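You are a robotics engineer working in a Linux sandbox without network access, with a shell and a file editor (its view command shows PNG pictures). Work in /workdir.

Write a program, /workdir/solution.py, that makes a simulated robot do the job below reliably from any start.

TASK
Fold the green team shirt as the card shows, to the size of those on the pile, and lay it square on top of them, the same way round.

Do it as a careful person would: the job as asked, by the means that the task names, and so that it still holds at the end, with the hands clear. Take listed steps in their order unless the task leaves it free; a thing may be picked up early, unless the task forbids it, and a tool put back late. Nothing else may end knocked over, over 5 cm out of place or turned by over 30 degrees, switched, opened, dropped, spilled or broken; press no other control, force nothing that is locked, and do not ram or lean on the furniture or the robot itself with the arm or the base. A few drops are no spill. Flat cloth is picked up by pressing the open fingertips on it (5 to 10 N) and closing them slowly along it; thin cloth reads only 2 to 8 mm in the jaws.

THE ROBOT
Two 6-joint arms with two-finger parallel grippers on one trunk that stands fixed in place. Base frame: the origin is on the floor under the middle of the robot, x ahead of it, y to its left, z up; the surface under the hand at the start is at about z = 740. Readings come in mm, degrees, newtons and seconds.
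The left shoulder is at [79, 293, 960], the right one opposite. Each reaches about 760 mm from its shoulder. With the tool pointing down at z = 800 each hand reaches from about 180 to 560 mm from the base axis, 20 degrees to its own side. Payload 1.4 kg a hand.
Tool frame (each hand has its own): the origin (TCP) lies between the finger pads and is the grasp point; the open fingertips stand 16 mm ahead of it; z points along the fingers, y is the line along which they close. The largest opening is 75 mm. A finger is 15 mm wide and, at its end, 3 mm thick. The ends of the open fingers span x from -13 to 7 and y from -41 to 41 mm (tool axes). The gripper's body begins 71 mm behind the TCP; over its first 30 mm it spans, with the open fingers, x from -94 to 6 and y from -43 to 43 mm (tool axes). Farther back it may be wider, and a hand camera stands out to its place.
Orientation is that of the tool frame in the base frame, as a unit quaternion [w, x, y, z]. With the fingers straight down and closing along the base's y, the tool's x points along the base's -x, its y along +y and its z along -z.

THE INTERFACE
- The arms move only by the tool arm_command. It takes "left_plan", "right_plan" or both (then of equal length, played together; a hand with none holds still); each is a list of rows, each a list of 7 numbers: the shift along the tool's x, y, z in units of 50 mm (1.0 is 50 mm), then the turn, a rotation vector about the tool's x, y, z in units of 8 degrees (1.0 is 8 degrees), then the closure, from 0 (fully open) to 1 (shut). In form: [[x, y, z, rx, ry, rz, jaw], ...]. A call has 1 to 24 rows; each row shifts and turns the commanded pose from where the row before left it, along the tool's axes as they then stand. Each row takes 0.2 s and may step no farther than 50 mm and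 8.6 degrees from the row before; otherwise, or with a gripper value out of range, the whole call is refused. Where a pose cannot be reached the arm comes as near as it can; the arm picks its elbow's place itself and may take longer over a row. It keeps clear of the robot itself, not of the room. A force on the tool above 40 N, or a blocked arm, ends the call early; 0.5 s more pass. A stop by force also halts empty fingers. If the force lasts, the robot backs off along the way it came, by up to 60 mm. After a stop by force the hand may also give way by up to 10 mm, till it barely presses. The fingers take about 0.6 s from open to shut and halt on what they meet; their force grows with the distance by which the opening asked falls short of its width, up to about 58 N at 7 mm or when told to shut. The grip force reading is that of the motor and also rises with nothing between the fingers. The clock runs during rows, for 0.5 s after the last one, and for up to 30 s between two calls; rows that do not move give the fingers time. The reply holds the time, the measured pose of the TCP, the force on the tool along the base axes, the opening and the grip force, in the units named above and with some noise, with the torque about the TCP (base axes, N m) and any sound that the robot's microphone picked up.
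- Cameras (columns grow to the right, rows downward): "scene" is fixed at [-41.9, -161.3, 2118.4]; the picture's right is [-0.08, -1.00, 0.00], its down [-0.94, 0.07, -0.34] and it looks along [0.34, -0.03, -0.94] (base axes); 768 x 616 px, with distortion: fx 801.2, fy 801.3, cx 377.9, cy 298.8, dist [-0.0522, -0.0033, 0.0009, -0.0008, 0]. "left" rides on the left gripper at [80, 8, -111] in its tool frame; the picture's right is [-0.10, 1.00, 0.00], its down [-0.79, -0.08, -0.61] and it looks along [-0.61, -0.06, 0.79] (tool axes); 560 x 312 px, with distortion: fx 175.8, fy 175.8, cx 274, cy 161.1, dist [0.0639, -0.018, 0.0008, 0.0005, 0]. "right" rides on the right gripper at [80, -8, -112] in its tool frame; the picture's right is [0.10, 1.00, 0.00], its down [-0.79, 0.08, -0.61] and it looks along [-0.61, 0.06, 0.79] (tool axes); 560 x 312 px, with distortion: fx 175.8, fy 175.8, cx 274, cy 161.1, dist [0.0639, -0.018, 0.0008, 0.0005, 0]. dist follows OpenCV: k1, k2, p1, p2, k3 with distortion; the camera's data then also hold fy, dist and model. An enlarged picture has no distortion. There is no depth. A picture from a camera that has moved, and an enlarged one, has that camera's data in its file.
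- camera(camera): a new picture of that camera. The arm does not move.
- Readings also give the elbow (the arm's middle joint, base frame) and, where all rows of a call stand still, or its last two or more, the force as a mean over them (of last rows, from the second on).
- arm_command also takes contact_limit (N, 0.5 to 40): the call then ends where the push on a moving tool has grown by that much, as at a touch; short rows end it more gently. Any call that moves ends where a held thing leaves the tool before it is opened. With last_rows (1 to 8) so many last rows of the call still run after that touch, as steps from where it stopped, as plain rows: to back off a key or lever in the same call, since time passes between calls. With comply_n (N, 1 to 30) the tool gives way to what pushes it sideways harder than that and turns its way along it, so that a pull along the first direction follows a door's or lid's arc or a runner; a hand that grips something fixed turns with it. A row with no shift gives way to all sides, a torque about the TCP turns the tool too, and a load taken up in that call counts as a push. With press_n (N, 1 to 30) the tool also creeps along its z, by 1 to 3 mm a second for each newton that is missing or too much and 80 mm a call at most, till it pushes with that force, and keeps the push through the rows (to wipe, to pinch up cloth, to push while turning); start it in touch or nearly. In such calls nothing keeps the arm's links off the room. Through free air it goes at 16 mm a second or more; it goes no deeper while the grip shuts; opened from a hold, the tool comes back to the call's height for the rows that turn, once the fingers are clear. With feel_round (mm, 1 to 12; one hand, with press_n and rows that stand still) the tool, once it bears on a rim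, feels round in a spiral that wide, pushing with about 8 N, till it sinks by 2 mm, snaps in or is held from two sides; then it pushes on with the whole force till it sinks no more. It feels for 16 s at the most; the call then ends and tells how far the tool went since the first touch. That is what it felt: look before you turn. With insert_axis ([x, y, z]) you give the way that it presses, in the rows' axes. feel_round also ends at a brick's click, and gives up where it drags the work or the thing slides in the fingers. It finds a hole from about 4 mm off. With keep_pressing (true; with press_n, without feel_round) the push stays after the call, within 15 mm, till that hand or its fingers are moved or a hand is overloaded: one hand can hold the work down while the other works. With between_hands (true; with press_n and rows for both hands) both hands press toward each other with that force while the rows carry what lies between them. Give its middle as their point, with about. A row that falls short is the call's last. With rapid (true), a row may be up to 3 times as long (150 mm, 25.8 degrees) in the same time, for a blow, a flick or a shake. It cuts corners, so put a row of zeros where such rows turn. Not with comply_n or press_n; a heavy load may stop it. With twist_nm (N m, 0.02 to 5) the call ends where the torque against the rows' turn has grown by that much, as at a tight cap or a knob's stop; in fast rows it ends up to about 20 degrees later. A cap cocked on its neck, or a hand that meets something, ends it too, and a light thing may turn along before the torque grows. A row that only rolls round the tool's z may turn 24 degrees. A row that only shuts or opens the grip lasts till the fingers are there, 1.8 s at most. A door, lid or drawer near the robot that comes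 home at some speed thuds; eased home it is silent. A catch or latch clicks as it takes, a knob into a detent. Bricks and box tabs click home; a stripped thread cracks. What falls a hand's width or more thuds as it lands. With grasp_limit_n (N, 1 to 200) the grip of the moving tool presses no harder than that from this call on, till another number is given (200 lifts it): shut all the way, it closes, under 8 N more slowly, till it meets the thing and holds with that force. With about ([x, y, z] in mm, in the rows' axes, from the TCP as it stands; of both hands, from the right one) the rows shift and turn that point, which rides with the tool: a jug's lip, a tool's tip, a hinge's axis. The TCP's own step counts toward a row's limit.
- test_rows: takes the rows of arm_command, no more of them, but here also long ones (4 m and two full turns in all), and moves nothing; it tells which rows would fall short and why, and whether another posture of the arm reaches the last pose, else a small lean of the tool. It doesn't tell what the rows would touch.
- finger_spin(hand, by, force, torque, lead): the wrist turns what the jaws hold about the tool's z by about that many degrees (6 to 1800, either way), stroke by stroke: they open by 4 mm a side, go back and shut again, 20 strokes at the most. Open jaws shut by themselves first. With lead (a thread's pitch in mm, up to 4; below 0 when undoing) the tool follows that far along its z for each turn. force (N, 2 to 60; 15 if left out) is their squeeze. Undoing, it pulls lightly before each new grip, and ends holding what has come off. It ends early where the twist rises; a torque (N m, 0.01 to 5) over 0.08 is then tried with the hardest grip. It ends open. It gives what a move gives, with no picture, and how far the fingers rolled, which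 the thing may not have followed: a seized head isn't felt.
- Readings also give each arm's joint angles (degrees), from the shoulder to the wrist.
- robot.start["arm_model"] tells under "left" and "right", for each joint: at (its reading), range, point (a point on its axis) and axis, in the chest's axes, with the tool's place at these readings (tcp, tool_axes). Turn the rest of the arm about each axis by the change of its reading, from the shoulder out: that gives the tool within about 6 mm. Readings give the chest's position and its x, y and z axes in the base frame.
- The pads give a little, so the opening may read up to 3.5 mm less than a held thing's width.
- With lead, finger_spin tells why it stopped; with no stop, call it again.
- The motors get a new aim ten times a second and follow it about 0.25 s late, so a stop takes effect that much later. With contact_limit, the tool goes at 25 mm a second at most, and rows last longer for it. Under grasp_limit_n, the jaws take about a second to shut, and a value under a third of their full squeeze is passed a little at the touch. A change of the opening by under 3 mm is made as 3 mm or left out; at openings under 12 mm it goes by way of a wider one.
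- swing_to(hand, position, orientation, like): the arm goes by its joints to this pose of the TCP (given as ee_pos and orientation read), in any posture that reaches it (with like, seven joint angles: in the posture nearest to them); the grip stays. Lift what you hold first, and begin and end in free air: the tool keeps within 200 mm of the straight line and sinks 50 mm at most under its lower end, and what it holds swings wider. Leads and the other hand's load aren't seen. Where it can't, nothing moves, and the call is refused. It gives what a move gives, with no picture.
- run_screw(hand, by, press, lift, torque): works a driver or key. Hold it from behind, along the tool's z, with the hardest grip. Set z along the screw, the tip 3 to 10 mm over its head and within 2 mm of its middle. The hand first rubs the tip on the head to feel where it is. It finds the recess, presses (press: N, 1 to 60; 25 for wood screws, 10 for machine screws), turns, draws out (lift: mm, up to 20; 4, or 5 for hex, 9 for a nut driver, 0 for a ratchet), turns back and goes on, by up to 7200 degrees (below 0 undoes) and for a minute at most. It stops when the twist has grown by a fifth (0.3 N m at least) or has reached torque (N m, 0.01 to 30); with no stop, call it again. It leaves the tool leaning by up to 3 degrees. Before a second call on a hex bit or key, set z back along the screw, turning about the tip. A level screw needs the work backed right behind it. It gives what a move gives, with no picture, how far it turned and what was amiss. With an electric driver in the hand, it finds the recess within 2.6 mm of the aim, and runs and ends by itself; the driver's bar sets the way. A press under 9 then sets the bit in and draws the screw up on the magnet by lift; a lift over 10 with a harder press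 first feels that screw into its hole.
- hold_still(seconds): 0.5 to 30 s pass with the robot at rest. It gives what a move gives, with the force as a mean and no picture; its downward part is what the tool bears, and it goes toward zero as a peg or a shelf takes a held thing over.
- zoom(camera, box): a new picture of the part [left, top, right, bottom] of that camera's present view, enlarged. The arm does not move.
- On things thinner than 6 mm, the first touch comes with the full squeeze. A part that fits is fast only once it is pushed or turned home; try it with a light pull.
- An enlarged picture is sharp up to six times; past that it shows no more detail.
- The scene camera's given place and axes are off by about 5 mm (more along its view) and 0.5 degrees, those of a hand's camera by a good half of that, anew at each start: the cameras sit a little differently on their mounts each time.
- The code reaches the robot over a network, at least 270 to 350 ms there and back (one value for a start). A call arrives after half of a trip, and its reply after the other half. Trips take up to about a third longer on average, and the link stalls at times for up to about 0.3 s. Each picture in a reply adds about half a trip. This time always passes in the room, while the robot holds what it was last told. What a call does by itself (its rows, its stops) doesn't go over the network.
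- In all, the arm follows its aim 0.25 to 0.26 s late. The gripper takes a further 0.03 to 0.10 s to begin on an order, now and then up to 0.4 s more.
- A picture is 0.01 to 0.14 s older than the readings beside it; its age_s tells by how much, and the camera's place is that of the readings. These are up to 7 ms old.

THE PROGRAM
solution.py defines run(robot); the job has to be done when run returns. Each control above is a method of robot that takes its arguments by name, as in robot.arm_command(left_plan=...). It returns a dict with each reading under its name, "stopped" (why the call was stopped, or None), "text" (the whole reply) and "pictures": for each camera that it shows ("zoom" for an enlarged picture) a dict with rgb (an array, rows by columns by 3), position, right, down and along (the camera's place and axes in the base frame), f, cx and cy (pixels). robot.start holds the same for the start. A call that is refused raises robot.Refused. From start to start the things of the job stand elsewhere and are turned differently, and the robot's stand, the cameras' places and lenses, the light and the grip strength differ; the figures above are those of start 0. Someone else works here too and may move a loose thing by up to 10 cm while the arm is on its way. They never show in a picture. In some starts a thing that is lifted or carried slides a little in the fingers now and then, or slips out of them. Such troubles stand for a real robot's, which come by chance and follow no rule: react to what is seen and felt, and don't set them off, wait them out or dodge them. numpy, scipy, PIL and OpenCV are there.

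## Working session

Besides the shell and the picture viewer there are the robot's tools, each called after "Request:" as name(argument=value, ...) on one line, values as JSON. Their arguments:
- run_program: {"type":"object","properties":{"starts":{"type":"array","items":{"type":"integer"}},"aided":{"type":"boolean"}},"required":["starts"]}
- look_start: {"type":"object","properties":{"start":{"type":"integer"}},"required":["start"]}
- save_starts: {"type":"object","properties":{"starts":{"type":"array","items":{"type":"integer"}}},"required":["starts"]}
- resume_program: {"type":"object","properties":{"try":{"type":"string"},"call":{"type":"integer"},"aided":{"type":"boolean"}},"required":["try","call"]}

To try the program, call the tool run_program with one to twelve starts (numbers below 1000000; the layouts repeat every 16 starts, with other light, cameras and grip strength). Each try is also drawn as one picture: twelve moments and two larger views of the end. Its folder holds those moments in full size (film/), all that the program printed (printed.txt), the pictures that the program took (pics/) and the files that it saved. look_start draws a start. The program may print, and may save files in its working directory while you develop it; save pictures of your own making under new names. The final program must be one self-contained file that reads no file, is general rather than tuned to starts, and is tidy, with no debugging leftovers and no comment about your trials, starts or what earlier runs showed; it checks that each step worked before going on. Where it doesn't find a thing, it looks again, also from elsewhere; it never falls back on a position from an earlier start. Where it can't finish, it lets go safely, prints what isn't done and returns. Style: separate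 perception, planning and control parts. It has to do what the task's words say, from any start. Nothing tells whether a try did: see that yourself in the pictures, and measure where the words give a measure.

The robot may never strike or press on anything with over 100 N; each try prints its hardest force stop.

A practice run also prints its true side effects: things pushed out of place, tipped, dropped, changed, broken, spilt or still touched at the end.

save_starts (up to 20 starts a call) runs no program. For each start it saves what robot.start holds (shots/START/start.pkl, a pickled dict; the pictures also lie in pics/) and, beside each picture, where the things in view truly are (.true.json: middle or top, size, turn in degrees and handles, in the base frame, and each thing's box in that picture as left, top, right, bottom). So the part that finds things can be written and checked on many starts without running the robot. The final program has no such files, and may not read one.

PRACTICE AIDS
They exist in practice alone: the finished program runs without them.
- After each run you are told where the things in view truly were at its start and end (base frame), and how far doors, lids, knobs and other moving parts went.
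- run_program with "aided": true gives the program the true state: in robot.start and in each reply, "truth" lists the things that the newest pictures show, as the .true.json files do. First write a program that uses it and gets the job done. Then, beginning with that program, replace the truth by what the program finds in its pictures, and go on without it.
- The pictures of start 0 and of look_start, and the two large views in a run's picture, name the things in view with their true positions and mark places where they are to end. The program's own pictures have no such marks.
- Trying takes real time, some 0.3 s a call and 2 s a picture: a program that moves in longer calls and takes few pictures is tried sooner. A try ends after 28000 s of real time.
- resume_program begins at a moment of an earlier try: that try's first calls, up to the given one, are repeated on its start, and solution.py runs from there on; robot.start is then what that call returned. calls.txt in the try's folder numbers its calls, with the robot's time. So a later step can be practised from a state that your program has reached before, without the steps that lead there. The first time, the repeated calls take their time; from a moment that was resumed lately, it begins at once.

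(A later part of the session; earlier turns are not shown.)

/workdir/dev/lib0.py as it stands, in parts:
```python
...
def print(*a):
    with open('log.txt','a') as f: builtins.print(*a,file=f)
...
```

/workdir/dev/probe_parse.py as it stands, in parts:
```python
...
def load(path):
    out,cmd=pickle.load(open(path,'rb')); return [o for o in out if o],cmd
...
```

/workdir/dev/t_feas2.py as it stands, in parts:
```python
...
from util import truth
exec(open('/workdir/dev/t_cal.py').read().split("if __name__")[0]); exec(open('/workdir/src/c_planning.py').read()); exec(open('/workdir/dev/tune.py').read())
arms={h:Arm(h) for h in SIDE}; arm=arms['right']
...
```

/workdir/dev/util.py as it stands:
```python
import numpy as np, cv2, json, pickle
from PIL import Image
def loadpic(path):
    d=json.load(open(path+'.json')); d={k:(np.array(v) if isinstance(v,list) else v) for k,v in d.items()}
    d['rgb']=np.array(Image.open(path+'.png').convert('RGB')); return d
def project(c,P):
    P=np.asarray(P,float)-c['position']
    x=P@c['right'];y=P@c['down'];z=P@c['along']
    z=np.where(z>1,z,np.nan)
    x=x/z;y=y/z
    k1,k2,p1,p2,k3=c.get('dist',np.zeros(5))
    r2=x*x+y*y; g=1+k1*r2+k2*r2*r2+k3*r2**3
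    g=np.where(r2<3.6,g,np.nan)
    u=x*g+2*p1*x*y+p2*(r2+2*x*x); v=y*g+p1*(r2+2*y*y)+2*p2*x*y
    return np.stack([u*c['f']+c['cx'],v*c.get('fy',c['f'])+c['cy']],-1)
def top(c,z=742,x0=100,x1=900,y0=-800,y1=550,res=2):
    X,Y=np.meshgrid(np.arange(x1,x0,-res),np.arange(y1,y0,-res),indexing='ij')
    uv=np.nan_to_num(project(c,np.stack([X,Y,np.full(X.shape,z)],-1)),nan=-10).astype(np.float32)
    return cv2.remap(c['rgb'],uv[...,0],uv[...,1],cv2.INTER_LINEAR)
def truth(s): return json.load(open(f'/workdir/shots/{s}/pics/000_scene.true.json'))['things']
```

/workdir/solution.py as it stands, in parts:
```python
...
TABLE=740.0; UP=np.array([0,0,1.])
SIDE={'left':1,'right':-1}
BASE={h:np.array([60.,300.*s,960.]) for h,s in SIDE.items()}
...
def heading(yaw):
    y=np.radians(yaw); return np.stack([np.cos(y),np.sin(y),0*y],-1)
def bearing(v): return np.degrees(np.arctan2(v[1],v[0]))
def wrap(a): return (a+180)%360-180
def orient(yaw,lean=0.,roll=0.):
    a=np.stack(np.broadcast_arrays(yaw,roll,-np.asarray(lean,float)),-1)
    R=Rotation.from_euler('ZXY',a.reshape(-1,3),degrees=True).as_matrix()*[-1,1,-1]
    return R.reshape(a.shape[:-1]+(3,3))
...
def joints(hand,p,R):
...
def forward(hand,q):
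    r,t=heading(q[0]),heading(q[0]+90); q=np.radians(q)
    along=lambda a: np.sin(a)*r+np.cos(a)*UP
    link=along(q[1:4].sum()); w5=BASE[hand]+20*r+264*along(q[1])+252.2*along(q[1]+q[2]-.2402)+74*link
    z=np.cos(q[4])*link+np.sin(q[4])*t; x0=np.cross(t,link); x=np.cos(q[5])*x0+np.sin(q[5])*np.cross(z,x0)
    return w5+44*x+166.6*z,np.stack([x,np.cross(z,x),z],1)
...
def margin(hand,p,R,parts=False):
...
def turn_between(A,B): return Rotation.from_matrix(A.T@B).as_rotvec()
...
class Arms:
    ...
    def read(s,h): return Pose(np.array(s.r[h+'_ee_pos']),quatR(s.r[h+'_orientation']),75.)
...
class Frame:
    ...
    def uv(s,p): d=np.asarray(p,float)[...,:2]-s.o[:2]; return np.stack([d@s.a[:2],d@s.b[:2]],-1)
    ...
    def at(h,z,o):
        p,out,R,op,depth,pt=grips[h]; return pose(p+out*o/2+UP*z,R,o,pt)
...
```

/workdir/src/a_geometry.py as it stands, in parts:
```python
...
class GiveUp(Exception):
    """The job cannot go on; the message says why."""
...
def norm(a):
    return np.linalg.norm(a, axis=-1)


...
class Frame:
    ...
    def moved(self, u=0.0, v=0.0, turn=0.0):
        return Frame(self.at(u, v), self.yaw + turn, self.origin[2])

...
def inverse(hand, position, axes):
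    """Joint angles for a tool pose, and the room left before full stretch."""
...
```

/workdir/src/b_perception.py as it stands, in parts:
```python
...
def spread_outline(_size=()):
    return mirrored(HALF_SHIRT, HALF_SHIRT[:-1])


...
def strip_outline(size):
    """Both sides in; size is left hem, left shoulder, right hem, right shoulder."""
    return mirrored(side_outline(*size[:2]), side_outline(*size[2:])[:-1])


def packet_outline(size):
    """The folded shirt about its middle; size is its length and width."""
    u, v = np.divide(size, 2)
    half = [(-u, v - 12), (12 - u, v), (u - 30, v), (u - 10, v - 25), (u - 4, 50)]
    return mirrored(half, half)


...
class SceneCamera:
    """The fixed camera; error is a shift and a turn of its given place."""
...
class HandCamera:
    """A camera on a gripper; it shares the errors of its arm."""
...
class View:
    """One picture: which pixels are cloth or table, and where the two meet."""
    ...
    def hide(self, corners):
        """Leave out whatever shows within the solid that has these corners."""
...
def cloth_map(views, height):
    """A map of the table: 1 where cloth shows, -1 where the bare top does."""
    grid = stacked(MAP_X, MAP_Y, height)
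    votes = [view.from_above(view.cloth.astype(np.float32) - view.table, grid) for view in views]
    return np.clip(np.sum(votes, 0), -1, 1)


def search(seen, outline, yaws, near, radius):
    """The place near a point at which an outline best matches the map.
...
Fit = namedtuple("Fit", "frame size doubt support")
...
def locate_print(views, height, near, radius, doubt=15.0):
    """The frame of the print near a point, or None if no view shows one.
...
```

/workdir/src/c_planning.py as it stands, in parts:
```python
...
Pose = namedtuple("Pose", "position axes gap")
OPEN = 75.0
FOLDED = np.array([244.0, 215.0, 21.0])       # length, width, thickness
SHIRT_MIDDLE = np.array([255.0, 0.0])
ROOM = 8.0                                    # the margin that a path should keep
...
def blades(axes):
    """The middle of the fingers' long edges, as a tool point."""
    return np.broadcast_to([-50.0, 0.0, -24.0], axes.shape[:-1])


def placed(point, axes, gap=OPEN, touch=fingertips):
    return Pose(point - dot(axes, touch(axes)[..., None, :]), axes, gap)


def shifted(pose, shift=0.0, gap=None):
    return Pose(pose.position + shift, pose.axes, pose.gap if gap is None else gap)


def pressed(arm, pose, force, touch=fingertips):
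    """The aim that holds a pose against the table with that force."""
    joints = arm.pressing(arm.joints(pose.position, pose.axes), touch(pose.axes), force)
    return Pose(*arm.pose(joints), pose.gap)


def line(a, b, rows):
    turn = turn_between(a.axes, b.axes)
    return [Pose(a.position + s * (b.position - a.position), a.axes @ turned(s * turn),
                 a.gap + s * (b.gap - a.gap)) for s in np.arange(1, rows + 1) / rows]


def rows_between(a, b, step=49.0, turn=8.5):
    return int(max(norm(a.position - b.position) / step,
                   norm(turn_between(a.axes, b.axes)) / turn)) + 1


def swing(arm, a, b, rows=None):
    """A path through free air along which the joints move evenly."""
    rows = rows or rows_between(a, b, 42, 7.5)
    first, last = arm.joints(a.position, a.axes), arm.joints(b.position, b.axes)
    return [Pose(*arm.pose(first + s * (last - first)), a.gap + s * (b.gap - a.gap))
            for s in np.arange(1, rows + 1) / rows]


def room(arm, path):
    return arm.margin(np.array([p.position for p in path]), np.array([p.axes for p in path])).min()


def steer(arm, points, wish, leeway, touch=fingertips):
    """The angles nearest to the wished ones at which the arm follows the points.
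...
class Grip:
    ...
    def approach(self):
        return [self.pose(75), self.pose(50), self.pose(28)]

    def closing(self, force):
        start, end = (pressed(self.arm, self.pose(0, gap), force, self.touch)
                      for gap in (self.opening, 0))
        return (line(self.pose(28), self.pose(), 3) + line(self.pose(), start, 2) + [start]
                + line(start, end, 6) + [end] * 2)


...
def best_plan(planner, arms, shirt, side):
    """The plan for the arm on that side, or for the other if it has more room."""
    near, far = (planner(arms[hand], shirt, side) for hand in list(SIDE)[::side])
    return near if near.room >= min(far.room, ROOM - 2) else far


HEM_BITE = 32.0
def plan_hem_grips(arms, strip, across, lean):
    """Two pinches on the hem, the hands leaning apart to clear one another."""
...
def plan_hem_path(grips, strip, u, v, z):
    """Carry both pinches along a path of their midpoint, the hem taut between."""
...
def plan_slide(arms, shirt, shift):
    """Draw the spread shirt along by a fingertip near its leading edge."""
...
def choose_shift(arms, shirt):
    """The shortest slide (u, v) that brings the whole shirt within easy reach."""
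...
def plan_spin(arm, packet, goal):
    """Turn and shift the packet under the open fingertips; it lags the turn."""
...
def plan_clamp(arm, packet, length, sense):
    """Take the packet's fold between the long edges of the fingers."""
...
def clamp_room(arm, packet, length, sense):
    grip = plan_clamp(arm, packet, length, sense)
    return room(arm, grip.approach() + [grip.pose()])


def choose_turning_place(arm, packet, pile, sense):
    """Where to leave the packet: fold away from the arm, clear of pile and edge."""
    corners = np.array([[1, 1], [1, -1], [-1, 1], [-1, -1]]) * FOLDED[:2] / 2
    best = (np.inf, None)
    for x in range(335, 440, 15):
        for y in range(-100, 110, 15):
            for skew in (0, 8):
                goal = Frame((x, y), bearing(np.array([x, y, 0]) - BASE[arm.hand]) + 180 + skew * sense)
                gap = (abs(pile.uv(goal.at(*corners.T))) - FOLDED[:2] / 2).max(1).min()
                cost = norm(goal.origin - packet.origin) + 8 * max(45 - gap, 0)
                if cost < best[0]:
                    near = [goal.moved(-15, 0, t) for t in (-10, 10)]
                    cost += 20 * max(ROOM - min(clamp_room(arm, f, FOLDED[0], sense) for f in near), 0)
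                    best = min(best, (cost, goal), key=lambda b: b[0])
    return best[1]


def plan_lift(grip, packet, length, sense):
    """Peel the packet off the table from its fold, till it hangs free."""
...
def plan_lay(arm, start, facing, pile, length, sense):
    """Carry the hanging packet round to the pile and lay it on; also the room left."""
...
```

```bash
cd /workdir; python - <<'E'
s=open('/workdir/src/c_planning.py').read()
s=s.replace('''    corners = np.array([[1, 1], [1, -1], [-1, 1], [-1, -1]]) * FOLDED[:2] / 2
''','''    corners = CORNERS * FOLDED[:2] / 2
    rim = np.linspace(corners, np.roll(corners, 1, 0), 8).reshape(-1, 2)
''').replace("pile.uv(goal.at(*corners.T))","pile.uv(goal.at(*rim.T))")
s=s.replace("SHIRT_MIDDLE =","CORNERS = np.array([[1, 1], [1, -1], [-1, -1], [-1, 1]])\nSHIRT_MIDDLE =")
open('/workdir/src/c_planning.py','w').write(s)
E
cat > src/d_control.py <<'E'


# ----------------------------------------------------------------- control

class Stopped(Exception):
    """A move ended early."""


def plan_rows(start, path):
    """The rows of arm_command that lead from a pose along a path."""
    return [[float(x) for x in (*a.axes.T @ (b.position - a.position) / 50,
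                                *turn_between(a.axes, b.axes) / 8,
                                np.clip(1 - b.gap / OPEN, 0, 1))]
            for a, b in zip([start] + path, path)]


class Body:
    """The robot's arms and cameras, driven in true poses rather than readings."""

    def __init__(self, robot):
        self.robot, self.state = robot, robot.start
        self.arms = {hand: Arm(hand) for hand in SIDE}
        self.aims = {hand: self._reading(hand) for hand in SIDE}
        self.cameras = {hand: HandCamera(self.arms[hand], self.aims[hand], self.state["pictures"][hand])
                        for hand in SIDE}
        self.cameras["scene"] = SceneCamera()

    def _reading(self, hand):
        w, x, y, z = self.state[hand + "_orientation"]
        return Pose(np.array(self.state[hand + "_ee_pos"], float),
                    Rotation.from_quat([x, y, z, w]).as_matrix(), self.opening(hand))

    def _true(self, hand, pose):
        return Pose(*self.arms[hand].pose(inverse(hand, pose.position, pose.axes)[0]), pose.gap)

    def _motor(self, hand, pose):
        return Pose(*forward(hand, self.arms[hand].joints(pose.position, pose.axes)), pose.gap)

    def aim(self, hand):
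        """Where the hand was last sent."""
        return self._true(hand, self.aims[hand])

    def pose(self, hand):
        """Where the hand has got to."""
        return self._true(hand, self._reading(hand))

    def opening(self, hand):
        return float(self.state[hand + "_opening"])

    def look(self, *names):
        return [View(self.cameras[name], self.robot.camera(camera=name)["pictures"][name])
                for name in names]

    def reaches(self, paths):
        """Whether the robot itself finds every pose of these paths in reach."""
        plans = {hand + "_plan": plan_rows(self.aims[hand], [self._motor(hand, p) for p in path])
                 for hand, path in paths.items()}
        return "fall short" not in self.robot.test_rows(**plans)["text"]

    def play(self, paths):
        """Run the hands' paths together; raise Stopped if they end early."""
        steps = {hand: [self.aims[hand]] for hand in paths}
        for k in range(max(map(len, paths.values()))):
            goals = {hand: self._motor(hand, path[min(k, len(path) - 1)]) for hand, path in paths.items()}
            rows = max(rows_between(steps[hand][-1], goals[hand]) for hand in paths)
            for hand in paths:
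                steps[hand] += line(steps[hand][-1], goals[hand], rows)
        count = len(steps[hand]) - 1
        for part in np.array_split(np.arange(1, count + 1), -(-count // 24)):
            parts = {hand: steps[hand][part[0]:part[-1] + 1] for hand in paths}
            self.state = self.robot.arm_command(
                **{hand + "_plan": plan_rows(self.aims[hand], parts[hand]) for hand in paths})
            self.aims.update({hand: parts[hand][-1] for hand in paths})
            if self.state["stopped"] or "short by" in self.state["text"]:
                for hand in paths:
                    self.aims[hand] = self._reading(hand)._replace(gap=self.aims[hand].gap)
                raise Stopped(self.state["stopped"] or "a pose was out of reach")

    def swings(self, goals):
        """Paths of equal length that take the hands to these poses."""
        rows = max(rows_between(self.aim(hand), goal, 42, 7.5) for hand, goal in goals.items())
        return {hand: swing(self.arms[hand], self.aim(hand), goal, rows) for hand, goal in goals.items()}

    def go(self, goals):
        self.play(self.swings(goals))

    def hover(self, grips):
        """Bring the opened fingers to just above their pinches."""
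        paths = self.swings({grip.arm.hand: grip.approach()[0] for grip in grips})
        self.play({grip.arm.hand: paths[grip.arm.hand] + grip.approach() for grip in grips})

    def pinch(self, grips, force):
        """Press the open fingers down and close them; whether each holds cloth."""
        self.play({grip.arm.hand: grip.closing(force) for grip in grips})
        return all(self.holds(grip.arm.hand) for grip in grips)

    def holds(self, hand):
        return self.opening(hand) > 0.9

    def let_go(self, hands):
        """Open where the hands are, and lift them clear."""
        paths = {}
        for hand in hands:
            here = self.pose(hand)
            opened = shifted(here, 3 * UP, max(here.gap, 40.0))
            clear = shifted(opened, UP * max(TABLE + 170 - here.position[2], 0))
            inward = -heading(bearing(clear.position - BASE[hand]))
            for _ in range(12):
                if inverse(hand, clear.position, clear.axes)[1] < 12:
                    clear = shifted(clear, 8 * inward)
            paths[hand] = [opened] * 4 + line(opened, clear, 6)
        self.play(paths)
E
cat > src/e_job.py <<'E'


# ----------------------------------------------------------------- the job

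SURVEY = [                  # x, y, z, yaw, lean, roll of the left hand; mirrored
    (310, 240, 990, -15, -12, 0), (400, 150, 890, 25, 5, -15), (470, 150, 880, -80, 18, 12),
    (330, 170, 900, -85, -10, 0), (300, 230, 970, -45, 25, -14), (390, 260, 985, 10, 12, 18),
    (320, 140, 875, -10, -15, 10), (300, 300, 1000, 25, -20, 0),
]
PARK = {hand: Pose(np.array([300.0, 480.0 * s, 980.0]), orient((20 * s, 10, 0)), OPEN)
        for hand, s in SIDE.items()}
PILE_PRINT = np.array([-34.0, 1.0])           # the disc from a piled shirt's middle
TRIES = 3


class Job:
    def __init__(self, robot):
        self.body = Body(robot)
        self.arms = self.body.arms
        self.pile = None

    # Looking

    def look(self, *names):
        """New views, with the pile left out of what counts as the shirt."""
        return self.without_pile(self.body.look(*names))

    def without_pile(self, views):
        corners = CORNERS * (FOLDED[:2] / 2 + 22)
        for view in views:
            view.hide([self.pile.at(u, v, z) for u, v in corners for z in (5, TABLE - self.pile.origin[2])])
        return views

    def look_from(self, spots, scene=True):
        """Send hands to a point each, at about the given angles, and look."""
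        goals = {}
        for hand, (point, wish) in spots.items():
            angles, = steer(self.arms[hand], point, wish, [(10, 3), (6, 6), (8, 4)])
            goals[hand] = placed(point, orient(angles))
        self.body.go(goals)
        return self.body.look(*goals, *["scene"] * scene)

    def find_pile(self, views):
        """Take the pile's place from the print on its top shirt, if that shows."""
        near, radius = (self.pile.origin, 170) if self.pile else ((400, 0), 900)
        top = self.pile.origin[2] if self.pile else TABLE + 3 * FOLDED[2]
        mark = locate_print(views, top, near, radius)
        if mark:
            top = TABLE + FOLDED[2] * max(round((mark.origin[2] - TABLE) / FOLDED[2]), 1)
            mark = locate_print(views, top, near, radius, doubt=0.5)
        if mark:
            self.pile = mark.moved(*-PILE_PRINT)
        return mark is not None

    def survey(self):
        """Find the spread shirt and the pile, and the errors of arms and cameras."""
        for attempt in range(TRIES):
            views = []
            for x, y, z, yaw, lean, roll in SURVEY:
                views += self.look_from({hand: (np.array([x + 15 * attempt, y * s, z - 16]), (yaw * s, lean, roll * s))
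                                         for hand, s in SIDE.items()}, scene=False)
            self.body.go(PARK)
            views += self.body.look("scene", *SIDE)
            self.pile = None
            if not self.find_pile(views):
                continue
            rough, _ = search(cloth_map(self.without_pile(views), TABLE + 2), spread_outline(),
                              np.arange(-180, 180, 6), (300, 0), 450)
            shirt = fit_outline(views, rough, spread_outline, calibrate=True,
                                gates=(35, 28, 22, 17, 13, 10, 7, 5, 4, 4)).frame
            self.find_pile(views)
            if max(mismatch([view], shirt, spread_outline(), TABLE + 2)[0] for view in views) < 25:
                return shirt
        raise GiveUp("I did not find the spread shirt and the pile")

    def refind(self, views, frame, shape, size=(), leeway=(), height=TABLE + 2, turn=15, radius=120):
        """Fit an outline anew near where it was last known to lie."""
        rough, _ = search(cloth_map(views, height), shape(size),
                          frame.yaw + np.arange(-turn, turn + 1, 3), frame.origin, radius)
        return fit_outline(views, rough, shape, size, leeway, height)

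    def find_spread(self, shirt):
        views = self.look_from({hand: (shirt.at(110, 150 * s, 230), (shirt.yaw - 20 * s, -5, 0))
                                for hand, s in SIDE.items()})
        return self.refind(self.without_pile(views), shirt, spread_outline).frame

    # Steps

    def bring_within_reach(self, shirt):
        for _ in range(TRIES):
            shift = choose_shift(self.arms, shirt)
            if not shift.any():
                break
            arm, path = plan_slide(self.arms, shirt, shift)
            self.stroke(arm, path, 6)
            shirt = self.find_spread(shirt.moved(*shift))
        return shirt

    def stroke(self, arm, path, force):
        """Press the fingertips on the cloth and draw them along a path."""
        first, last = path[0], shifted(path[-1], 4 * UP)
        above = shifted(first, 70 * UP)
        self.body.go({arm.hand: above, OTHER[arm.hand]: PARK[OTHER[arm.hand]]})
        down = [pressed(arm, pose, force) for pose in path]
        self.body.play({arm.hand: line(above, first, 4) + line(first, down[0], 2) + down + down[-1:]
                        + line(down[-1], last, 2) + line(last, shifted(last, 70 * UP), 3)})

    def flip(self, plan):
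        """Pinch part of the shirt, turn it over and let it go."""
        hand = plan.grip.arm.hand
        self.body.go({OTHER[hand]: PARK[OTHER[hand]]})
        self.body.hover([plan.grip])
        if not self.body.pinch([plan.grip], TUNE.force):
            raise GiveUp("the fingers took no cloth")
        self.body.play({hand: line(self.body.aim(hand), plan.carry[0], 2) + plan.carry[1:] + plan.release})

    def fold_sides(self, shirt):
        for side in (1, -1):
            for planner in (plan_corner, plan_sleeve)[not TUNE.corner:]:
                self.flip(best_plan(planner, self.arms, shirt, side))
        return self.find_strip(shirt)

    def find_strip(self, shirt):
        views = self.look_from({hand: (shirt.at(130, 140 * s, 215), (shirt.yaw - 25 * s, -5, 0))
                                for hand, s in SIDE.items()})
        views += self.look_from({hand: (shirt.at(70, 135 * s, 140), (shirt.yaw - 90 * s, 22, 0))
                                 for hand, s in SIDE.items()}, scene=False)
        return fit_outline(self.without_pile(views), shirt, strip_outline, [FOLDED[1] / 2] * 4, [25] * 4,
                           TABLE + 6, (30, 22, 15, 10, 7, 6))

    def take_hem(self, strip):
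        across = {"left": strip.size[0] - TUNE.inset, "right": TUNE.inset - strip.size[2]}
        for lean in (19, 22, 25, 28, 32):
            grips = plan_hem_grips(self.arms, strip.frame, across, lean)
            if self.body.reaches({hand: [g.pose(75), g.pose(), g.pose(8, 0), g.pose(TUNE.H, 0)] for hand, g in grips.items()}):
                break
        self.body.hover(grips.values())
        if not self.body.pinch(grips.values(), TUNE.hforce):
            raise GiveUp("the fingers did not take the hem")
        return grips

    def fold_hem(self, strip):
        grips = self.take_hem(strip)
        frame = strip.frame
        middle = frame.uv((grips["left"].point + grips["right"].point) / 2)[1]
        lifted = (265 - frame.origin[0]) / frame.u[0]
        share = np.linspace(0, 1, 12)
        self.body.play(plan_hem_path(grips, frame, HEM_BITE + (lifted - HEM_BITE) * share,
                                     middle, 8 + (TUNE.H - 8) * share))
        views = self.look("scene", *SIDE)
        drawn = frame.moved(lifted + 552 - TUNE.H - 481)
        top = fit_outline(views, drawn, lambda _: collar_outline(strip.size), height=TABLE + 5,
                          gates=(35, 25, 18, 12, 8, 6)).frame
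        end, aside = frame.uv(top.at(TUNE.uend - HEM_BITE, 0))
        fold, hang = frame.uv(top.at(498 - FOLDED[0] + 10, 0))[0], FOLDED[0] - HEM_BITE - 10
        angle = np.linspace(0, np.pi / 2, 13)
        u = np.r_[lifted, (lifted + fold) / 2, fold + (end - fold) * np.sin(angle), end + 15 + TUNE.hsweep]
        z = np.r_[TUNE.H, (TUNE.H + hang) / 2, TUNE.hz1 + (hang - TUNE.hz1) * np.cos(angle), TUNE.hz1]
        paths = plan_hem_path(grips, frame, u, np.linspace(middle, aside + (strip.size[1] - strip.size[3]) / 2, len(u)), z)
        for hand, path in paths.items():
            swept = shifted(path.pop(), gap=30.0)
            opened = shifted(path[-1], 15 * frame.u, 30.0)
            path += (line(path[-1], opened, 2) + [opened] + line(opened, swept, 3)
                     + line(swept, shifted(swept, 50 * UP - 30 * frame.u), 2))
        self.body.play(paths)
        return self.find_packet(top.moved(498 - FOLDED[0] / 2), FOLDED[:2], 9)

    def find_packet(self, guess, size, turn):
        x, y, _ = guess.origin
        views = self.look_from({hand: (np.array([x - 40, y + 135 * s, TABLE + 190]), (-55 * s, 0, 0))
                                for hand, s in SIDE.items()})
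        return self.refind(self.without_pile(views), guess, packet_outline, size, (15, 15), TABLE + 11, turn, 90)

    def check_pile(self):
        """Look at the pile from close by."""
        views = []
        for u, v, z, yaw in ((-40, 70, 170, -35), (-20, -30, 130, 25)):
            point = self.pile.at(u, v, z)
            point[0] = max(point[0], 300)
            views += self.look_from({"right": (point, (bearing(point - BASE["right"]) + yaw, -28, 0))}, scene=not views)
        if not self.find_pile(views):
            raise GiveUp("I lost sight of the pile")

    def turn_packet(self, packet, sense):
        goal = choose_turning_place(self.arms["right"], packet.frame, self.pile, sense)
        for _ in range(TRIES):
            paths = {arm: plan_spin(arm, packet.frame, goal) for arm in self.arms.values()}
            arm = max(paths, key=lambda a: min(room(a, paths[a] + [shifted(paths[a][0], 70 * UP)]), ROOM) - SIDE[a.hand] / 2)
            self.stroke(arm, paths[arm], TUNE.spinforce)
            packet = self.find_packet(goal, packet.size, 36)
            if (abs(wrap(packet.frame.yaw - goal.yaw)) < 30
                    and clamp_room(self.arms["right"], packet.frame, packet.size[0], sense) > 3):
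                return packet
        raise GiveUp("the packet did not turn round")

    def choose_sense(self):
        arm = self.arms["right"]
        return max((1, -1), key=lambda sense: sense + plan_lay(
            arm, np.array([330.0, -100.0, 985.0]), 40, self.pile, FOLDED[0], sense)[2])

    def lay_on_pile(self, packet, sense):
        arm, length = self.arms["right"], packet.size[0]
        self.body.go({"left": PARK["left"]})
        self.check_pile()
        grip = plan_clamp(arm, packet.frame, length, sense)
        self.body.go({"right": grip.pose(150)})
        self.body.hover([grip])
        if not self.body.pinch([grip], TUNE.cforce):
            raise GiveUp("the fingers did not take the packet")
        lift = plan_lift(grip, packet.frame, length, sense)
        self.body.play({"right": line(self.body.aim("right"), lift[0], 2) + lift[1:]})
        start = lift[-1].position + lift[-1].axes @ blades(lift[-1].axes)
        carry, lay, _ = plan_lay(arm, start, packet.frame.yaw + 180, self.pile, length, sense)
        self.body.play({"right": carry})
        self.body.play({"right": lay})
        self.settle()
        self.release()

    def laid_print(self, views):
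        return locate_print(views, self.pile.origin[2] + 30, self.pile.origin, 150, 6)

    def settle(self):
        """Draw the held packet on till its print lies where it belongs."""
        for _ in range(2):
            mark = self.laid_print(self.body.look("right", "scene"))
            if not mark:
                return
            off = self.pile.uv(mark.origin) - TUNE.mark
            shift = self.pile.at(np.clip(-off[0], -45, 0), np.clip(-off[1], -15, 15)) - self.pile.origin
            if norm(shift) < 4:
                return
            here = self.body.aim("right")
            for share in (1, 0.8, 0.6, 0.4, 0.2, 0):
                if room(self.arms["right"], [shifted(here, share * shift)]) > 1:
                    break
            self.body.play({"right": line(here, shifted(here, share * shift), 5)})

    def release(self):
        arm, end = self.arms["right"], self.body.aim("right")
        across = end.axes[:, 1] * np.sign(end.axes[:, 1] @ self.pile.u)
        opened = shifted(end, 12 * across, 25.0)
        away = 25 * np.cross(across, np.cross(UP, across)) - 10 * self.pile.u
        for share in (1, 0.7, 0.5, 0.3, 0):
            out = shifted(opened, share * away)
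            if room(arm, [out]) > 2:
                break
        up = shifted(out, 70 * UP + 15 * self.pile.u)
        while inverse("right", up.position, up.axes)[1] < 8:
            up = shifted(up, -4 * heading(bearing(up.position - BASE["right"])))
        self.body.play({"right": line(end, opened, 2) + [opened] + line(opened, out, 3) + line(out, up, 3)})

    def check_result(self):
        views = []
        for u, v, z, yaw in ((-20, -30, 170, 25), (-40, 70, 200, -35)):
            point = self.pile.at(u, v, z)
            point[0] = max(point[0], 300)
            views += self.look_from({"right": (point, (bearing(point - BASE["right"]) + yaw, -28, 0))}, scene=False)
        self.body.go({"right": Pose(np.array([330.0, 0.0, 1000.0]), orient((30, 10, 0)), OPEN)})
        return self.laid_print(views + self.body.look("scene"))

    def do(self):
        shirt = self.bring_within_reach(self.survey())
        packet = self.fold_hem(self.fold_sides(shirt))
        sense = self.choose_sense()
        self.lay_on_pile(self.turn_packet(packet, sense), sense)
        self.check_result()


def run(robot):
    job = Job(robot)
    try:
        job.do()
    except (GiveUp, Stopped) as trouble:
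        print("Not done:", trouble)
        job.body.let_go(SIDE)
E
python - <<'E'
s=open('/workdir/src/b_perception.py').read()
s=s.replace('''def packet_outline''','''def collar_outline(size):
    """The top end of that strip, which stays on the table as the hem rises."""
    outline = strip_outline(size)[1:-1]
    outline[[0, -1], 0] = 385
    return outline


def packet_outline''')
open('/workdir/src/b_perception.py','w').write(s)
E
cat > dev/tune.py <<'E'
from types import SimpleNamespace
TUNE=SimpleNamespace(du=4,over=0,rise=.4,bow=0,cg=24,cu=18,cdu=0,cover=0,crise=.8,csweep=22,taut=8,corner=True,inset=27,hforce=5,
  lean=-41,bite=34,clampz=6,stop=35,z1=20,ex=1.4,tip=15,cforce=7,force=5,H=270,uend=475,hsweep=30,hz1=32,spinforce=5,mark=(-24,0))
E
cat > dev/hooks.py <<'E'
import os,re,time,builtins,pickle,traceback,json
np.set_printoptions(precision=1,suppress=True,linewidth=220)
_m=re.search(r'start(\d+)',os.getcwd()); START=int(_m.group(1)) if _m else int(os.environ.get('START',0))
def log(*a):
    with open('log.txt','a') as f: builtins.print(*a,file=f)
T0=time.time(); D=SimpleNamespace(n=0,truth=None,pile=None,job=None,pics=[],npic=0)
def angles_of(R):
    e=Rotation.from_matrix(R*[-1,1,-1]).as_euler('ZXY',degrees=True); return np.round([e[0],-e[2],e[1]],1)
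def true_frame(t):
    o=np.array(t['own_corners'])[:,:2]; o=(o[0]+o[1])/2; return Frame(o,bearing(np.array(t['neck'][:2])-o))
def local(F,t,key='own_corners'):
    return str([[*np.round(F.uv(p)).astype(int).tolist(),int(p[2]-F.origin[2])] for p in t[key]+[t['neck']]]).replace(' ','')+' top %d'%(t['top_z']-F.origin[2])
class Proxy:
    def __init__(s,r): s.r=r; s.start=r.start; s.Refused=getattr(r,'Refused',Exception); s.note(r.start)
    def note(s,r):
        for t in r.get('truth') or []:
            if t['name']=='green team shirt': D.truth=t
            if 'folded' in t['name'] and t['centre'][2]>785: D.pile=Frame(t['centre'],t['yaw']+90,802)
    def arm_command(s,**k):
        r=s.r.arm_command(**k); D.n+=1
        if r['stopped'] or 'short' in r['text']: log('   STOP',r['stopped'],[l for l in r['text'].split('\n') if 'short' in l])
        return r
    def camera(s,**k):
        r=s.r.camera(**k); D.n+=1; s.note(r); D.pics.append((D.n,k['camera'])); return r
    def test_rows(s,**k):
        r=s.r.test_rows(**k); D.n+=1; log('   test',r['text'][:170].replace('\n',' ')); return r
_play=Body.play
def play(s,paths):
    try: _play(s,paths)
    finally:
        for h in paths:
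            c,m,r=s.aim(h),s.pose(h),s.state
            log(f"  c{D.n} t={r['time']} rt={time.time()-T0:.0f} {h} n={len(paths[h])} room={room(s.arms[h],paths[h]):.0f} at={m.position.round()} {angles_of(m.axes).round()} err={m.position-c.position} F={r[h+'_ft_force']} op={r[h+'_opening']}")
Body.play=play
def show(x):
    if isinstance(x,Fit): return f'{x.frame} size {x.size} doubt {x.doubt} support {x.support}'
    if isinstance(x,Frame): return str(x)+' z %.0f'%x.origin[2]
    return str(x)[:80]
def trace(name):
    f=getattr(Job,name)
    def g(s,*a,**k):
        n0=D.n; t0=time.process_time(); r=f(s,*a,**k); log(f'{name} c{n0}-{D.n} cpu {time.process_time()-t0:.1f} ->',show(r))
        if name in ('find_pile','check_pile'): log('    pile',s.pile and show(s.pile),'| true',D.pile)
        if D.truth and isinstance(r,(Fit,Frame)):
            F=r.frame if isinstance(r,Fit) else r
            if name in('laid_print','check_result'): log('    print at',s.pile.uv(F.origin),round(wrap(F.yaw-s.pile.yaw),1),'true',local(D.pile,D.truth,'corners'),local(D.pile,D.truth))
            else: log('    true own',local(F,D.truth),'corners',local(F,D.truth,'corners'))
        if name=='survey':
            log('    errors',*[c.error for c in s.body.cameras.values()])
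        pickle.dump(dict(n=D.n,aims={h:tuple(v) for h,v in s.body.aims.items()},errors={h:c.error for h,c in s.body.cameras.items()},
            mounts={h:(s.body.cameras[h].offset,s.body.cameras[h].axes) for h in SIDE},pile=s.pile and (s.pile.origin,s.pile.yaw)),open('state.pkl','wb'))
        return r
    setattr(Job,name,g)
for _n in 'survey find_pile find_spread flip find_strip take_hem find_packet check_pile choose_sense laid_print check_result'.split():
    if hasattr(Job,_n): trace(_n)
_fit=fit_outline
def fit_outline(views,frame,*a,**k):
    r=_fit(views,frame,*a,**k); log('   fit',len(views),'views; from',frame,'->',show(r)); return r
_mis=mismatch
def mismatch(views,*a,**k):
    r=_mis(views,*a,**k)
    if len(views)>1 or r[0]>8: log('   mismatch',len(views),np.round(r))
    return r
_run=run
def run(robot):
    try: _run(Proxy(robot))
    except Exception: log(traceback.format_exc()); builtins.print(traceback.format_exc()[-400:])
E
cat > dev/build.sh <<'E'
#!/bin/bash
cd /workdir; cat src/[a-e]_*.py dev/tune.py dev/hooks.py "$@" > solution.py; python -c "import ast;ast.parse(open('solution.py').read())"
E
chmod +x dev/build.sh
cat > dev/x1.py <<'E'
def do(s):
    shirt=s.survey(); b=s.body; arm=s.arms['left']
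    if D.truth: T=true_frame(D.truth); log('shirt err',T.uv(shirt.origin),round(shirt.yaw-T.yaw,2))
    s.check_pile()
    if D.truth: log('pile err',D.pile.uv(s.pile.origin),round(s.pile.yaw-D.pile.yaw,1),'relative to shirt',shirt.uv(s.pile.origin)-T.uv(D.pile.origin))
    b.go({'right':PARK['right']})
    if shirt.origin[1]<70:
        P=np.array([370,390.,TABLE])
        for lean,force in ((0,5),(20,5),(-20,5),(-32,5),(-36,5),(-39,5),(-42,5),(-45,5),(-48,5),(-53,5),(-42,12)):
            touch=blades if lean<-30 else fingertips
            p=placed(P,orient((-80,lean,0)),50.,touch); up=shifted(p,45*UP); b.go({'left':up})
            q=pressed(arm,p,force,touch); b.play({'left':line(up,shifted(p,15*UP),2)+line(shifted(p,15*UP),p,3)+line(p,q,3)+[q]*3})
            m=b.pose('left'); log('TOUCH',lean,force,angles_of(m.axes),round(m.position[2]-TABLE,1),m.position-p.position,b.state['left_ft_force'],b.state['left_moment'])
            b.play({'left':line(q,up,3)})
        b.go({'left':PARK['left']})
Job.do=do
E
dev/build.sh dev/x1.py
cat > dev/sim.py <<'E'
"""Kinematic dry run: renders flat outlines for the cameras, checks rows."""
import sys,os,pickle,json,numpy as np,cv2
sys.path.insert(0,'/workdir/dev')
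from scipy.spatial.transform import Rotation
from util import truth
os.makedirs('/tmp/dry',exist_ok=True); os.chdir('/tmp/dry')
def dry(k):
    os.environ['START']=str(k); G={}; exec(open('/workdir/solution.py').read(),G); Frame=G['Frame']; T=truth(k%16)
    S=pickle.load(open(f'/workdir/shots/{k%16}/start.pkl','rb')); t=max(T[1:],key=lambda x:x['centre'][2]); pile=Frame(t['centre'],t['yaw']+90,802); shirt=G['true_frame'](T[0])
    class R:
        class Refused(Exception): pass
        start=S; st=dict(S,stopped=None,text='')
        def arm_command(s,**k):
            for h in ('left','right'):
                if h+'_plan' not in k: continue
                rows=k[h+'_plan']; assert 1<=len(rows)<=24; q=s.st[h+'_orientation']; A=Rotation.from_quat([*q[1:],q[0]]); p=np.array(s.st[h+'_ee_pos'])
                for r in rows:
                    assert np.linalg.norm(r[:3])<=1 and np.linalg.norm(r[3:6])<=1.07 and 0<=r[6]<=1
                    p=p+A.apply(np.array(r[:3])*50); A=A*Rotation.from_rotvec(np.radians(r[3:6])*8)
                    m=G['Arm'](h).margin(p,A.as_matrix())
                    if m<0: G['log']('   !!margin',h,p.round(),round(m))
                q=A.as_quat(); s.st=dict(s.st); s.st[h+'_ee_pos']=p; s.st[h+'_orientation']=[q[3],*q[:3]]; s.st[h+'_opening']=max(3,75*(1-r[6]))
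            return s.st
        def test_rows(s,**k): return {'text':'every row is in reach'}
        def camera(s,camera): return S
    Job=G['Job']; Fit=G['Fit']
    def find_pile(s,v): s.pile=pile; return True
    Job.find_pile=find_pile
    G['search']=lambda seen,o,yaws,near,radius:((shirt if radius>400 else Frame(near,np.mean(yaws))),1.)
    G['fit_outline']=lambda v,f,shape,size=(),*a,**k:Fit(f,np.array(size,float),np.ones(3),np.full(len(shape(size)),30))
    G['mismatch']=lambda *a,**k:(0,0); G['locate_print']=lambda *a,**k:Frame(pile.at(-5,3),pile.yaw,830)
    G['log']('==== start',k); G['run'](R())
if os.path.exists('log.txt'): os.remove('log.txt')
for k in sys.argv[1:]: dry(int(k))
E
python dev/sim.py 0; cut -c1-170 /tmp/dry/log.txt | head -50
```

```text
==== start 0
  c1 t=0.0 rt=0 left n=4 room=10 at=[307. 241. 990.] [-15.   0.   0.] err=[-0.  0.  0.] F=[-0.1, 0.7, -0.4] op=75.0
  c1 t=0.0 rt=0 right n=4 room=10 at=[ 307. -241.  990.] [15.  0.  0.] err=[ 0. -0.  0.] F=[-0.7, -0.1, -0.1] op=75.0
  c4 t=0.0 rt=0 left n=6 room=16 at=[399. 154. 890.] [ 25.   5. -15.] err=[ 0. -0.  0.] F=[-0.1, 0.7, -0.4] op=75.0
  c4 t=0.0 rt=0 right n=6 room=16 at=[ 399. -154.  890.] [-25.   5.  15.] err=[ 0. -0.  0.] F=[-0.7, -0.1, -0.1] op=75.0
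  c7 t=0.0 rt=0 left n=15 room=41 at=[467. 148. 881.] [-80.  18.  12.] err=[ 0. -0.  0.] F=[-0.1, 0.7, -0.4] op=75.0
  c7 t=0.0 rt=0 right n=15 room=41 at=[ 467. -148.  881.] [ 80.  18. -12.] err=[ 0. -0.  0.] F=[-0.7, -0.1, -0.1] op=75.0
  c10 t=0.0 rt=0 left n=5 room=23 at=[329. 180. 902.] [-85. -10.   0.] err=[0. 0. 0.] F=[-0.1, 0.7, -0.4] op=75.0
  c10 t=0.0 rt=0 right n=5 room=23 at=[ 329. -180.  902.] [ 85. -10.  -0.] err=[ 0. -0.  0.] F=[-0.7, -0.1, -0.1] op=75.0
  c13 t=0.0 rt=0 left n=8 room=24 at=[303. 233. 971.] [-45.  25. -14.] err=[0. 0. 0.] F=[-0.1, 0.7, -0.4] op=75.0
  c13 t=0.0 rt=0 right n=8 room=24 at=[ 303. -233.  971.] [45. 25. 14.] err=[-0. -0.  0.] F=[-0.7, -0.1, -0.1] op=75.0
  c16 t=0.0 rt=0 left n=9 room=12 at=[394. 255. 985.] [10. 12. 18.] err=[0. 0. 0.] F=[-0.1, 0.7, -0.4] op=75.0
  c16 t=0.0 rt=0 right n=9 room=12 at=[ 394. -255.  985.] [-10.  12. -18.] err=[-0. -0.  0.] F=[-0.7, -0.1, -0.1] op=75.0
  c19 t=0.0 rt=0 left n=5 room=12 at=[311. 138. 878.] [-10. -15.  10.] err=[0. 0. 0.] F=[-0.1, 0.7, -0.4] op=75.0
  c19 t=0.0 rt=0 right n=5 room=12 at=[ 311. -138.  878.] [ 10. -15. -10.] err=[-0. -0.  0.] F=[-0.7, -0.1, -0.1] op=75.0
  c22 t=0.0 rt=0 left n=7 room=9 at=[ 290.  299. 1001.] [ 35.  -8. -16.] err=[0. 0. 0.] F=[-0.1, 0.7, -0.4] op=75.0
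  c22 t=0.0 rt=0 right n=7 room=9 at=[ 290. -299. 1001.] [-35.  -8.  16.] err=[-0. -0.  0.] F=[-0.7, -0.1, -0.1] op=75.0
  c25 t=0.0 rt=0 left n=5 room=11 at=[300. 480. 980.] [20. 10.  0.] err=[ 0.  0. -0.] F=[-0.1, 0.7, -0.4] op=75.0
  c25 t=0.0 rt=0 right n=5 room=11 at=[ 300. -480.  980.] [-20.  10.  -0.] err=[ 0. -0. -0.] F=[-0.7, -0.1, -0.1] op=75.0
survey c0-28 cpu 0.3 -> x 240, y 64, turned 0.4 z 740
    errors [0. 0. 0. 0. 0. 0. 0. 0. 0. 0. 0. 0.] [0. 0. 0. 0. 0. 0. 0. 0. 0. 0. 0. 0.] [0. 0. 0. 0. 0. 0.]
  c29 t=0.0 rt=0 right n=6 room=9 at=[ 301. -243.  990.] [-33. -10.   8.] err=[-0. -0.  0.] F=[-0.7, -0.1, -0.1] op=75.0
  c32 t=0.0 rt=0 right n=7 room=8 at=[ 299. -348.  951.] [ 14. -16.  -8.] err=[-0. -0.  0.] F=[-0.7, -0.1, -0.1] op=75.0
check_pile c28-33 cpu 0.0 -> None
    pile x 334, y -324, turned -13.0 z 802 | true None
  c34 t=0.0 rt=0 right n=6 room=11 at=[ 300. -480.  980.] [-20.  10.  -0.] err=[0. 0. 0.] F=[-0.7, -0.1, -0.1] op=75.0
  c35 t=0.0 rt=0 left n=14 room=23 at=[369. 393. 801.] [-80.  -0.   0.] err=[0. 0. 0.] F=[-0.1, 0.7, -0.4] op=50.0
  c36 t=0.0 rt=0 left n=11 room=29 at=[362. 388. 748.] [-80.   1.  -2.] err=[-0.  0.  0.] F=[-0.1, 0.7, -0.4] op=50.0
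TOUCH 0 5 [-80.    1.1  -1.7] 7.9 [-7.6 -4.7 -8.1] [-0.1, 0.7, -0.4] [0.0, 0.02, -0.01]
  c37 t=0.0 rt=0 left n=3 room=29 at=[369. 393. 801.] [-80.  -0.   0.] err=[0. 0. 0.] F=[-0.1, 0.7, -0.4] op=50.0
  c38 t=0.0 rt=0 left n=3 room=19 at=[370. 389. 802.] [-80.  20.   0.] err=[0. 0. 0.] F=[-0.1, 0.7, -0.4] op=50.0
  c39 t=0.0 rt=0 left n=11 room=19 at=[363. 388. 750.] [-80.  20.  -2.] err=[0. 0. 0.] F=[-0.1, 0.7, -0.4] op=50.0
TOUCH 20 5 [-80.   19.8  -1.5] 10.0 [-7.6 -1.3 -7.4] [-0.1, 0.7, -0.4] [0.0, 0.02, -0.01]
  c40 t=0.0 rt=0 left n=3 room=19 at=[370. 389. 802.] [-80.  20.   0.] err=[-0.  0. -0.] F=[-0.1, 0.7, -0.4] op=50.0
  c41 t=0.0 rt=0 left n=6 room=22 at=[369. 397. 804.] [-80. -20.   0.] err=[0. 0. 0.] F=[-0.1, 0.7, -0.4] op=50.0
  c42 t=0.0 rt=0 left n=11 room=39 at=[364. 390. 749.] [-80. -18.  -1.] err=[0. 0. 0.] F=[-0.1, 0.7, -0.4] op=50.0
TOUCH -20 5 [-79.8 -17.6  -1.4] 8.8 [ -5.3  -6.5 -10.7] [-0.1, 0.7, -0.4] [0.0, 0.02, -0.01]
  c43 t=0.0 rt=0 left n=3 room=39 at=[369. 397. 804.] [-80. -20.   0.] err=[0. 0. 0.] F=[-0.1, 0.7, -0.4] op=50.0
  c44 t=0.0 rt=0 left n=2 room=35 at=[360. 444. 791.] [-80. -32.   0.] err=[ 0.  0. -0.] F=[-0.1, 0.7, -0.4] op=50.0
  c45 t=0.0 rt=0 left n=11 room=35 at=[355. 440. 736.] [-80. -30.  -1.] err=[-0.  0.  0.] F=[-0.1, 0.7, -0.4] op=50.0
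TOUCH -32 5 [-79.9 -30.1  -1.3] -4.3 [ -5.8  -4.6 -10.5] [-0.1, 0.7, -0.4] [0.0, 0.02, -0.01]
  c46 t=0.0 rt=0 left n=3 room=35 at=[360. 444. 791.] [-80. -32.   0.] err=[ 0.  0. -0.] F=[-0.1, 0.7, -0.4] op=50.0
  c47 t=0.0 rt=0 left n=1 room=38 at=[361. 444. 795.] [-80. -36.   0.] err=[-0.  0. -0.] F=[-0.1, 0.7, -0.4] op=50.0
  c48 t=0.0 rt=0 left n=11 room=38 at=[355. 439. 739.] [-80. -34.  -1.] err=[-0.  0. -0.] F=[-0.1, 0.7, -0.4] op=50.0
TOUCH -36 5 [-79.8 -33.9  -1.2] -1.2 [ -5.4  -4.6 -11.1] [-0.1, 0.7, -0.4] [0.0, 0.02, -0.01]
  c49 t=0.0 rt=0 left n=3 room=38 at=[361. 444. 795.] [-80. -36.   0.] err=[ 0.  0. -0.] F=[-0.1, 0.7, -0.4] op=50.0
  c50 t=0.0 rt=0 left n=1 room=39 at=[361. 443. 798.] [-80. -39.   0.] err=[-0.  0. -0.] F=[-0.1, 0.7, -0.4] op=50.0
  c51 t=0.0 rt=0 left n=11 room=39 at=[356. 439. 741.] [-80. -37.  -1.] err=[ 0.  0. -0.] F=[-0.1, 0.7, -0.4] op=50.0
TOUCH -39 5 [-79.7 -36.8  -1.1] 1.1 [ -5.1  -4.5 -11.7] [-0.1, 0.7, -0.4] [0.0, 0.02, -0.01]
  c52 t=0.0 rt=0 left n=3 room=39 at=[361. 443. 798.] [-80. -39.   0.] err=[-0.  0. -0.] F=[-0.1, 0.7, -0.4] op=50.0
```

```bash
cd /workdir; dev/build.sh; python dev/sim.py $(seq 0 15); grep -n "====\|!!margin\|Traceback\|Error" /tmp/dry/log.txt | awk '{k=$2$3; if(k!=p) print; p=k}' | cut -c1-120 | head -70; dev/build.sh dev/x1.py
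```

```text
1:==== start 0
88:==== start 1
175:==== start 2
252:   !!margin right [469.  14. 906.] 0
280:==== start 3
367:==== start 4
460:==== start 5
553:==== start 6
640:==== start 7
733:==== start 8
820:==== start 9
907:==== start 10
994:==== start 11
1087:==== start 12
1174:==== start 13
1267:==== start 14
1360:==== start 15
```

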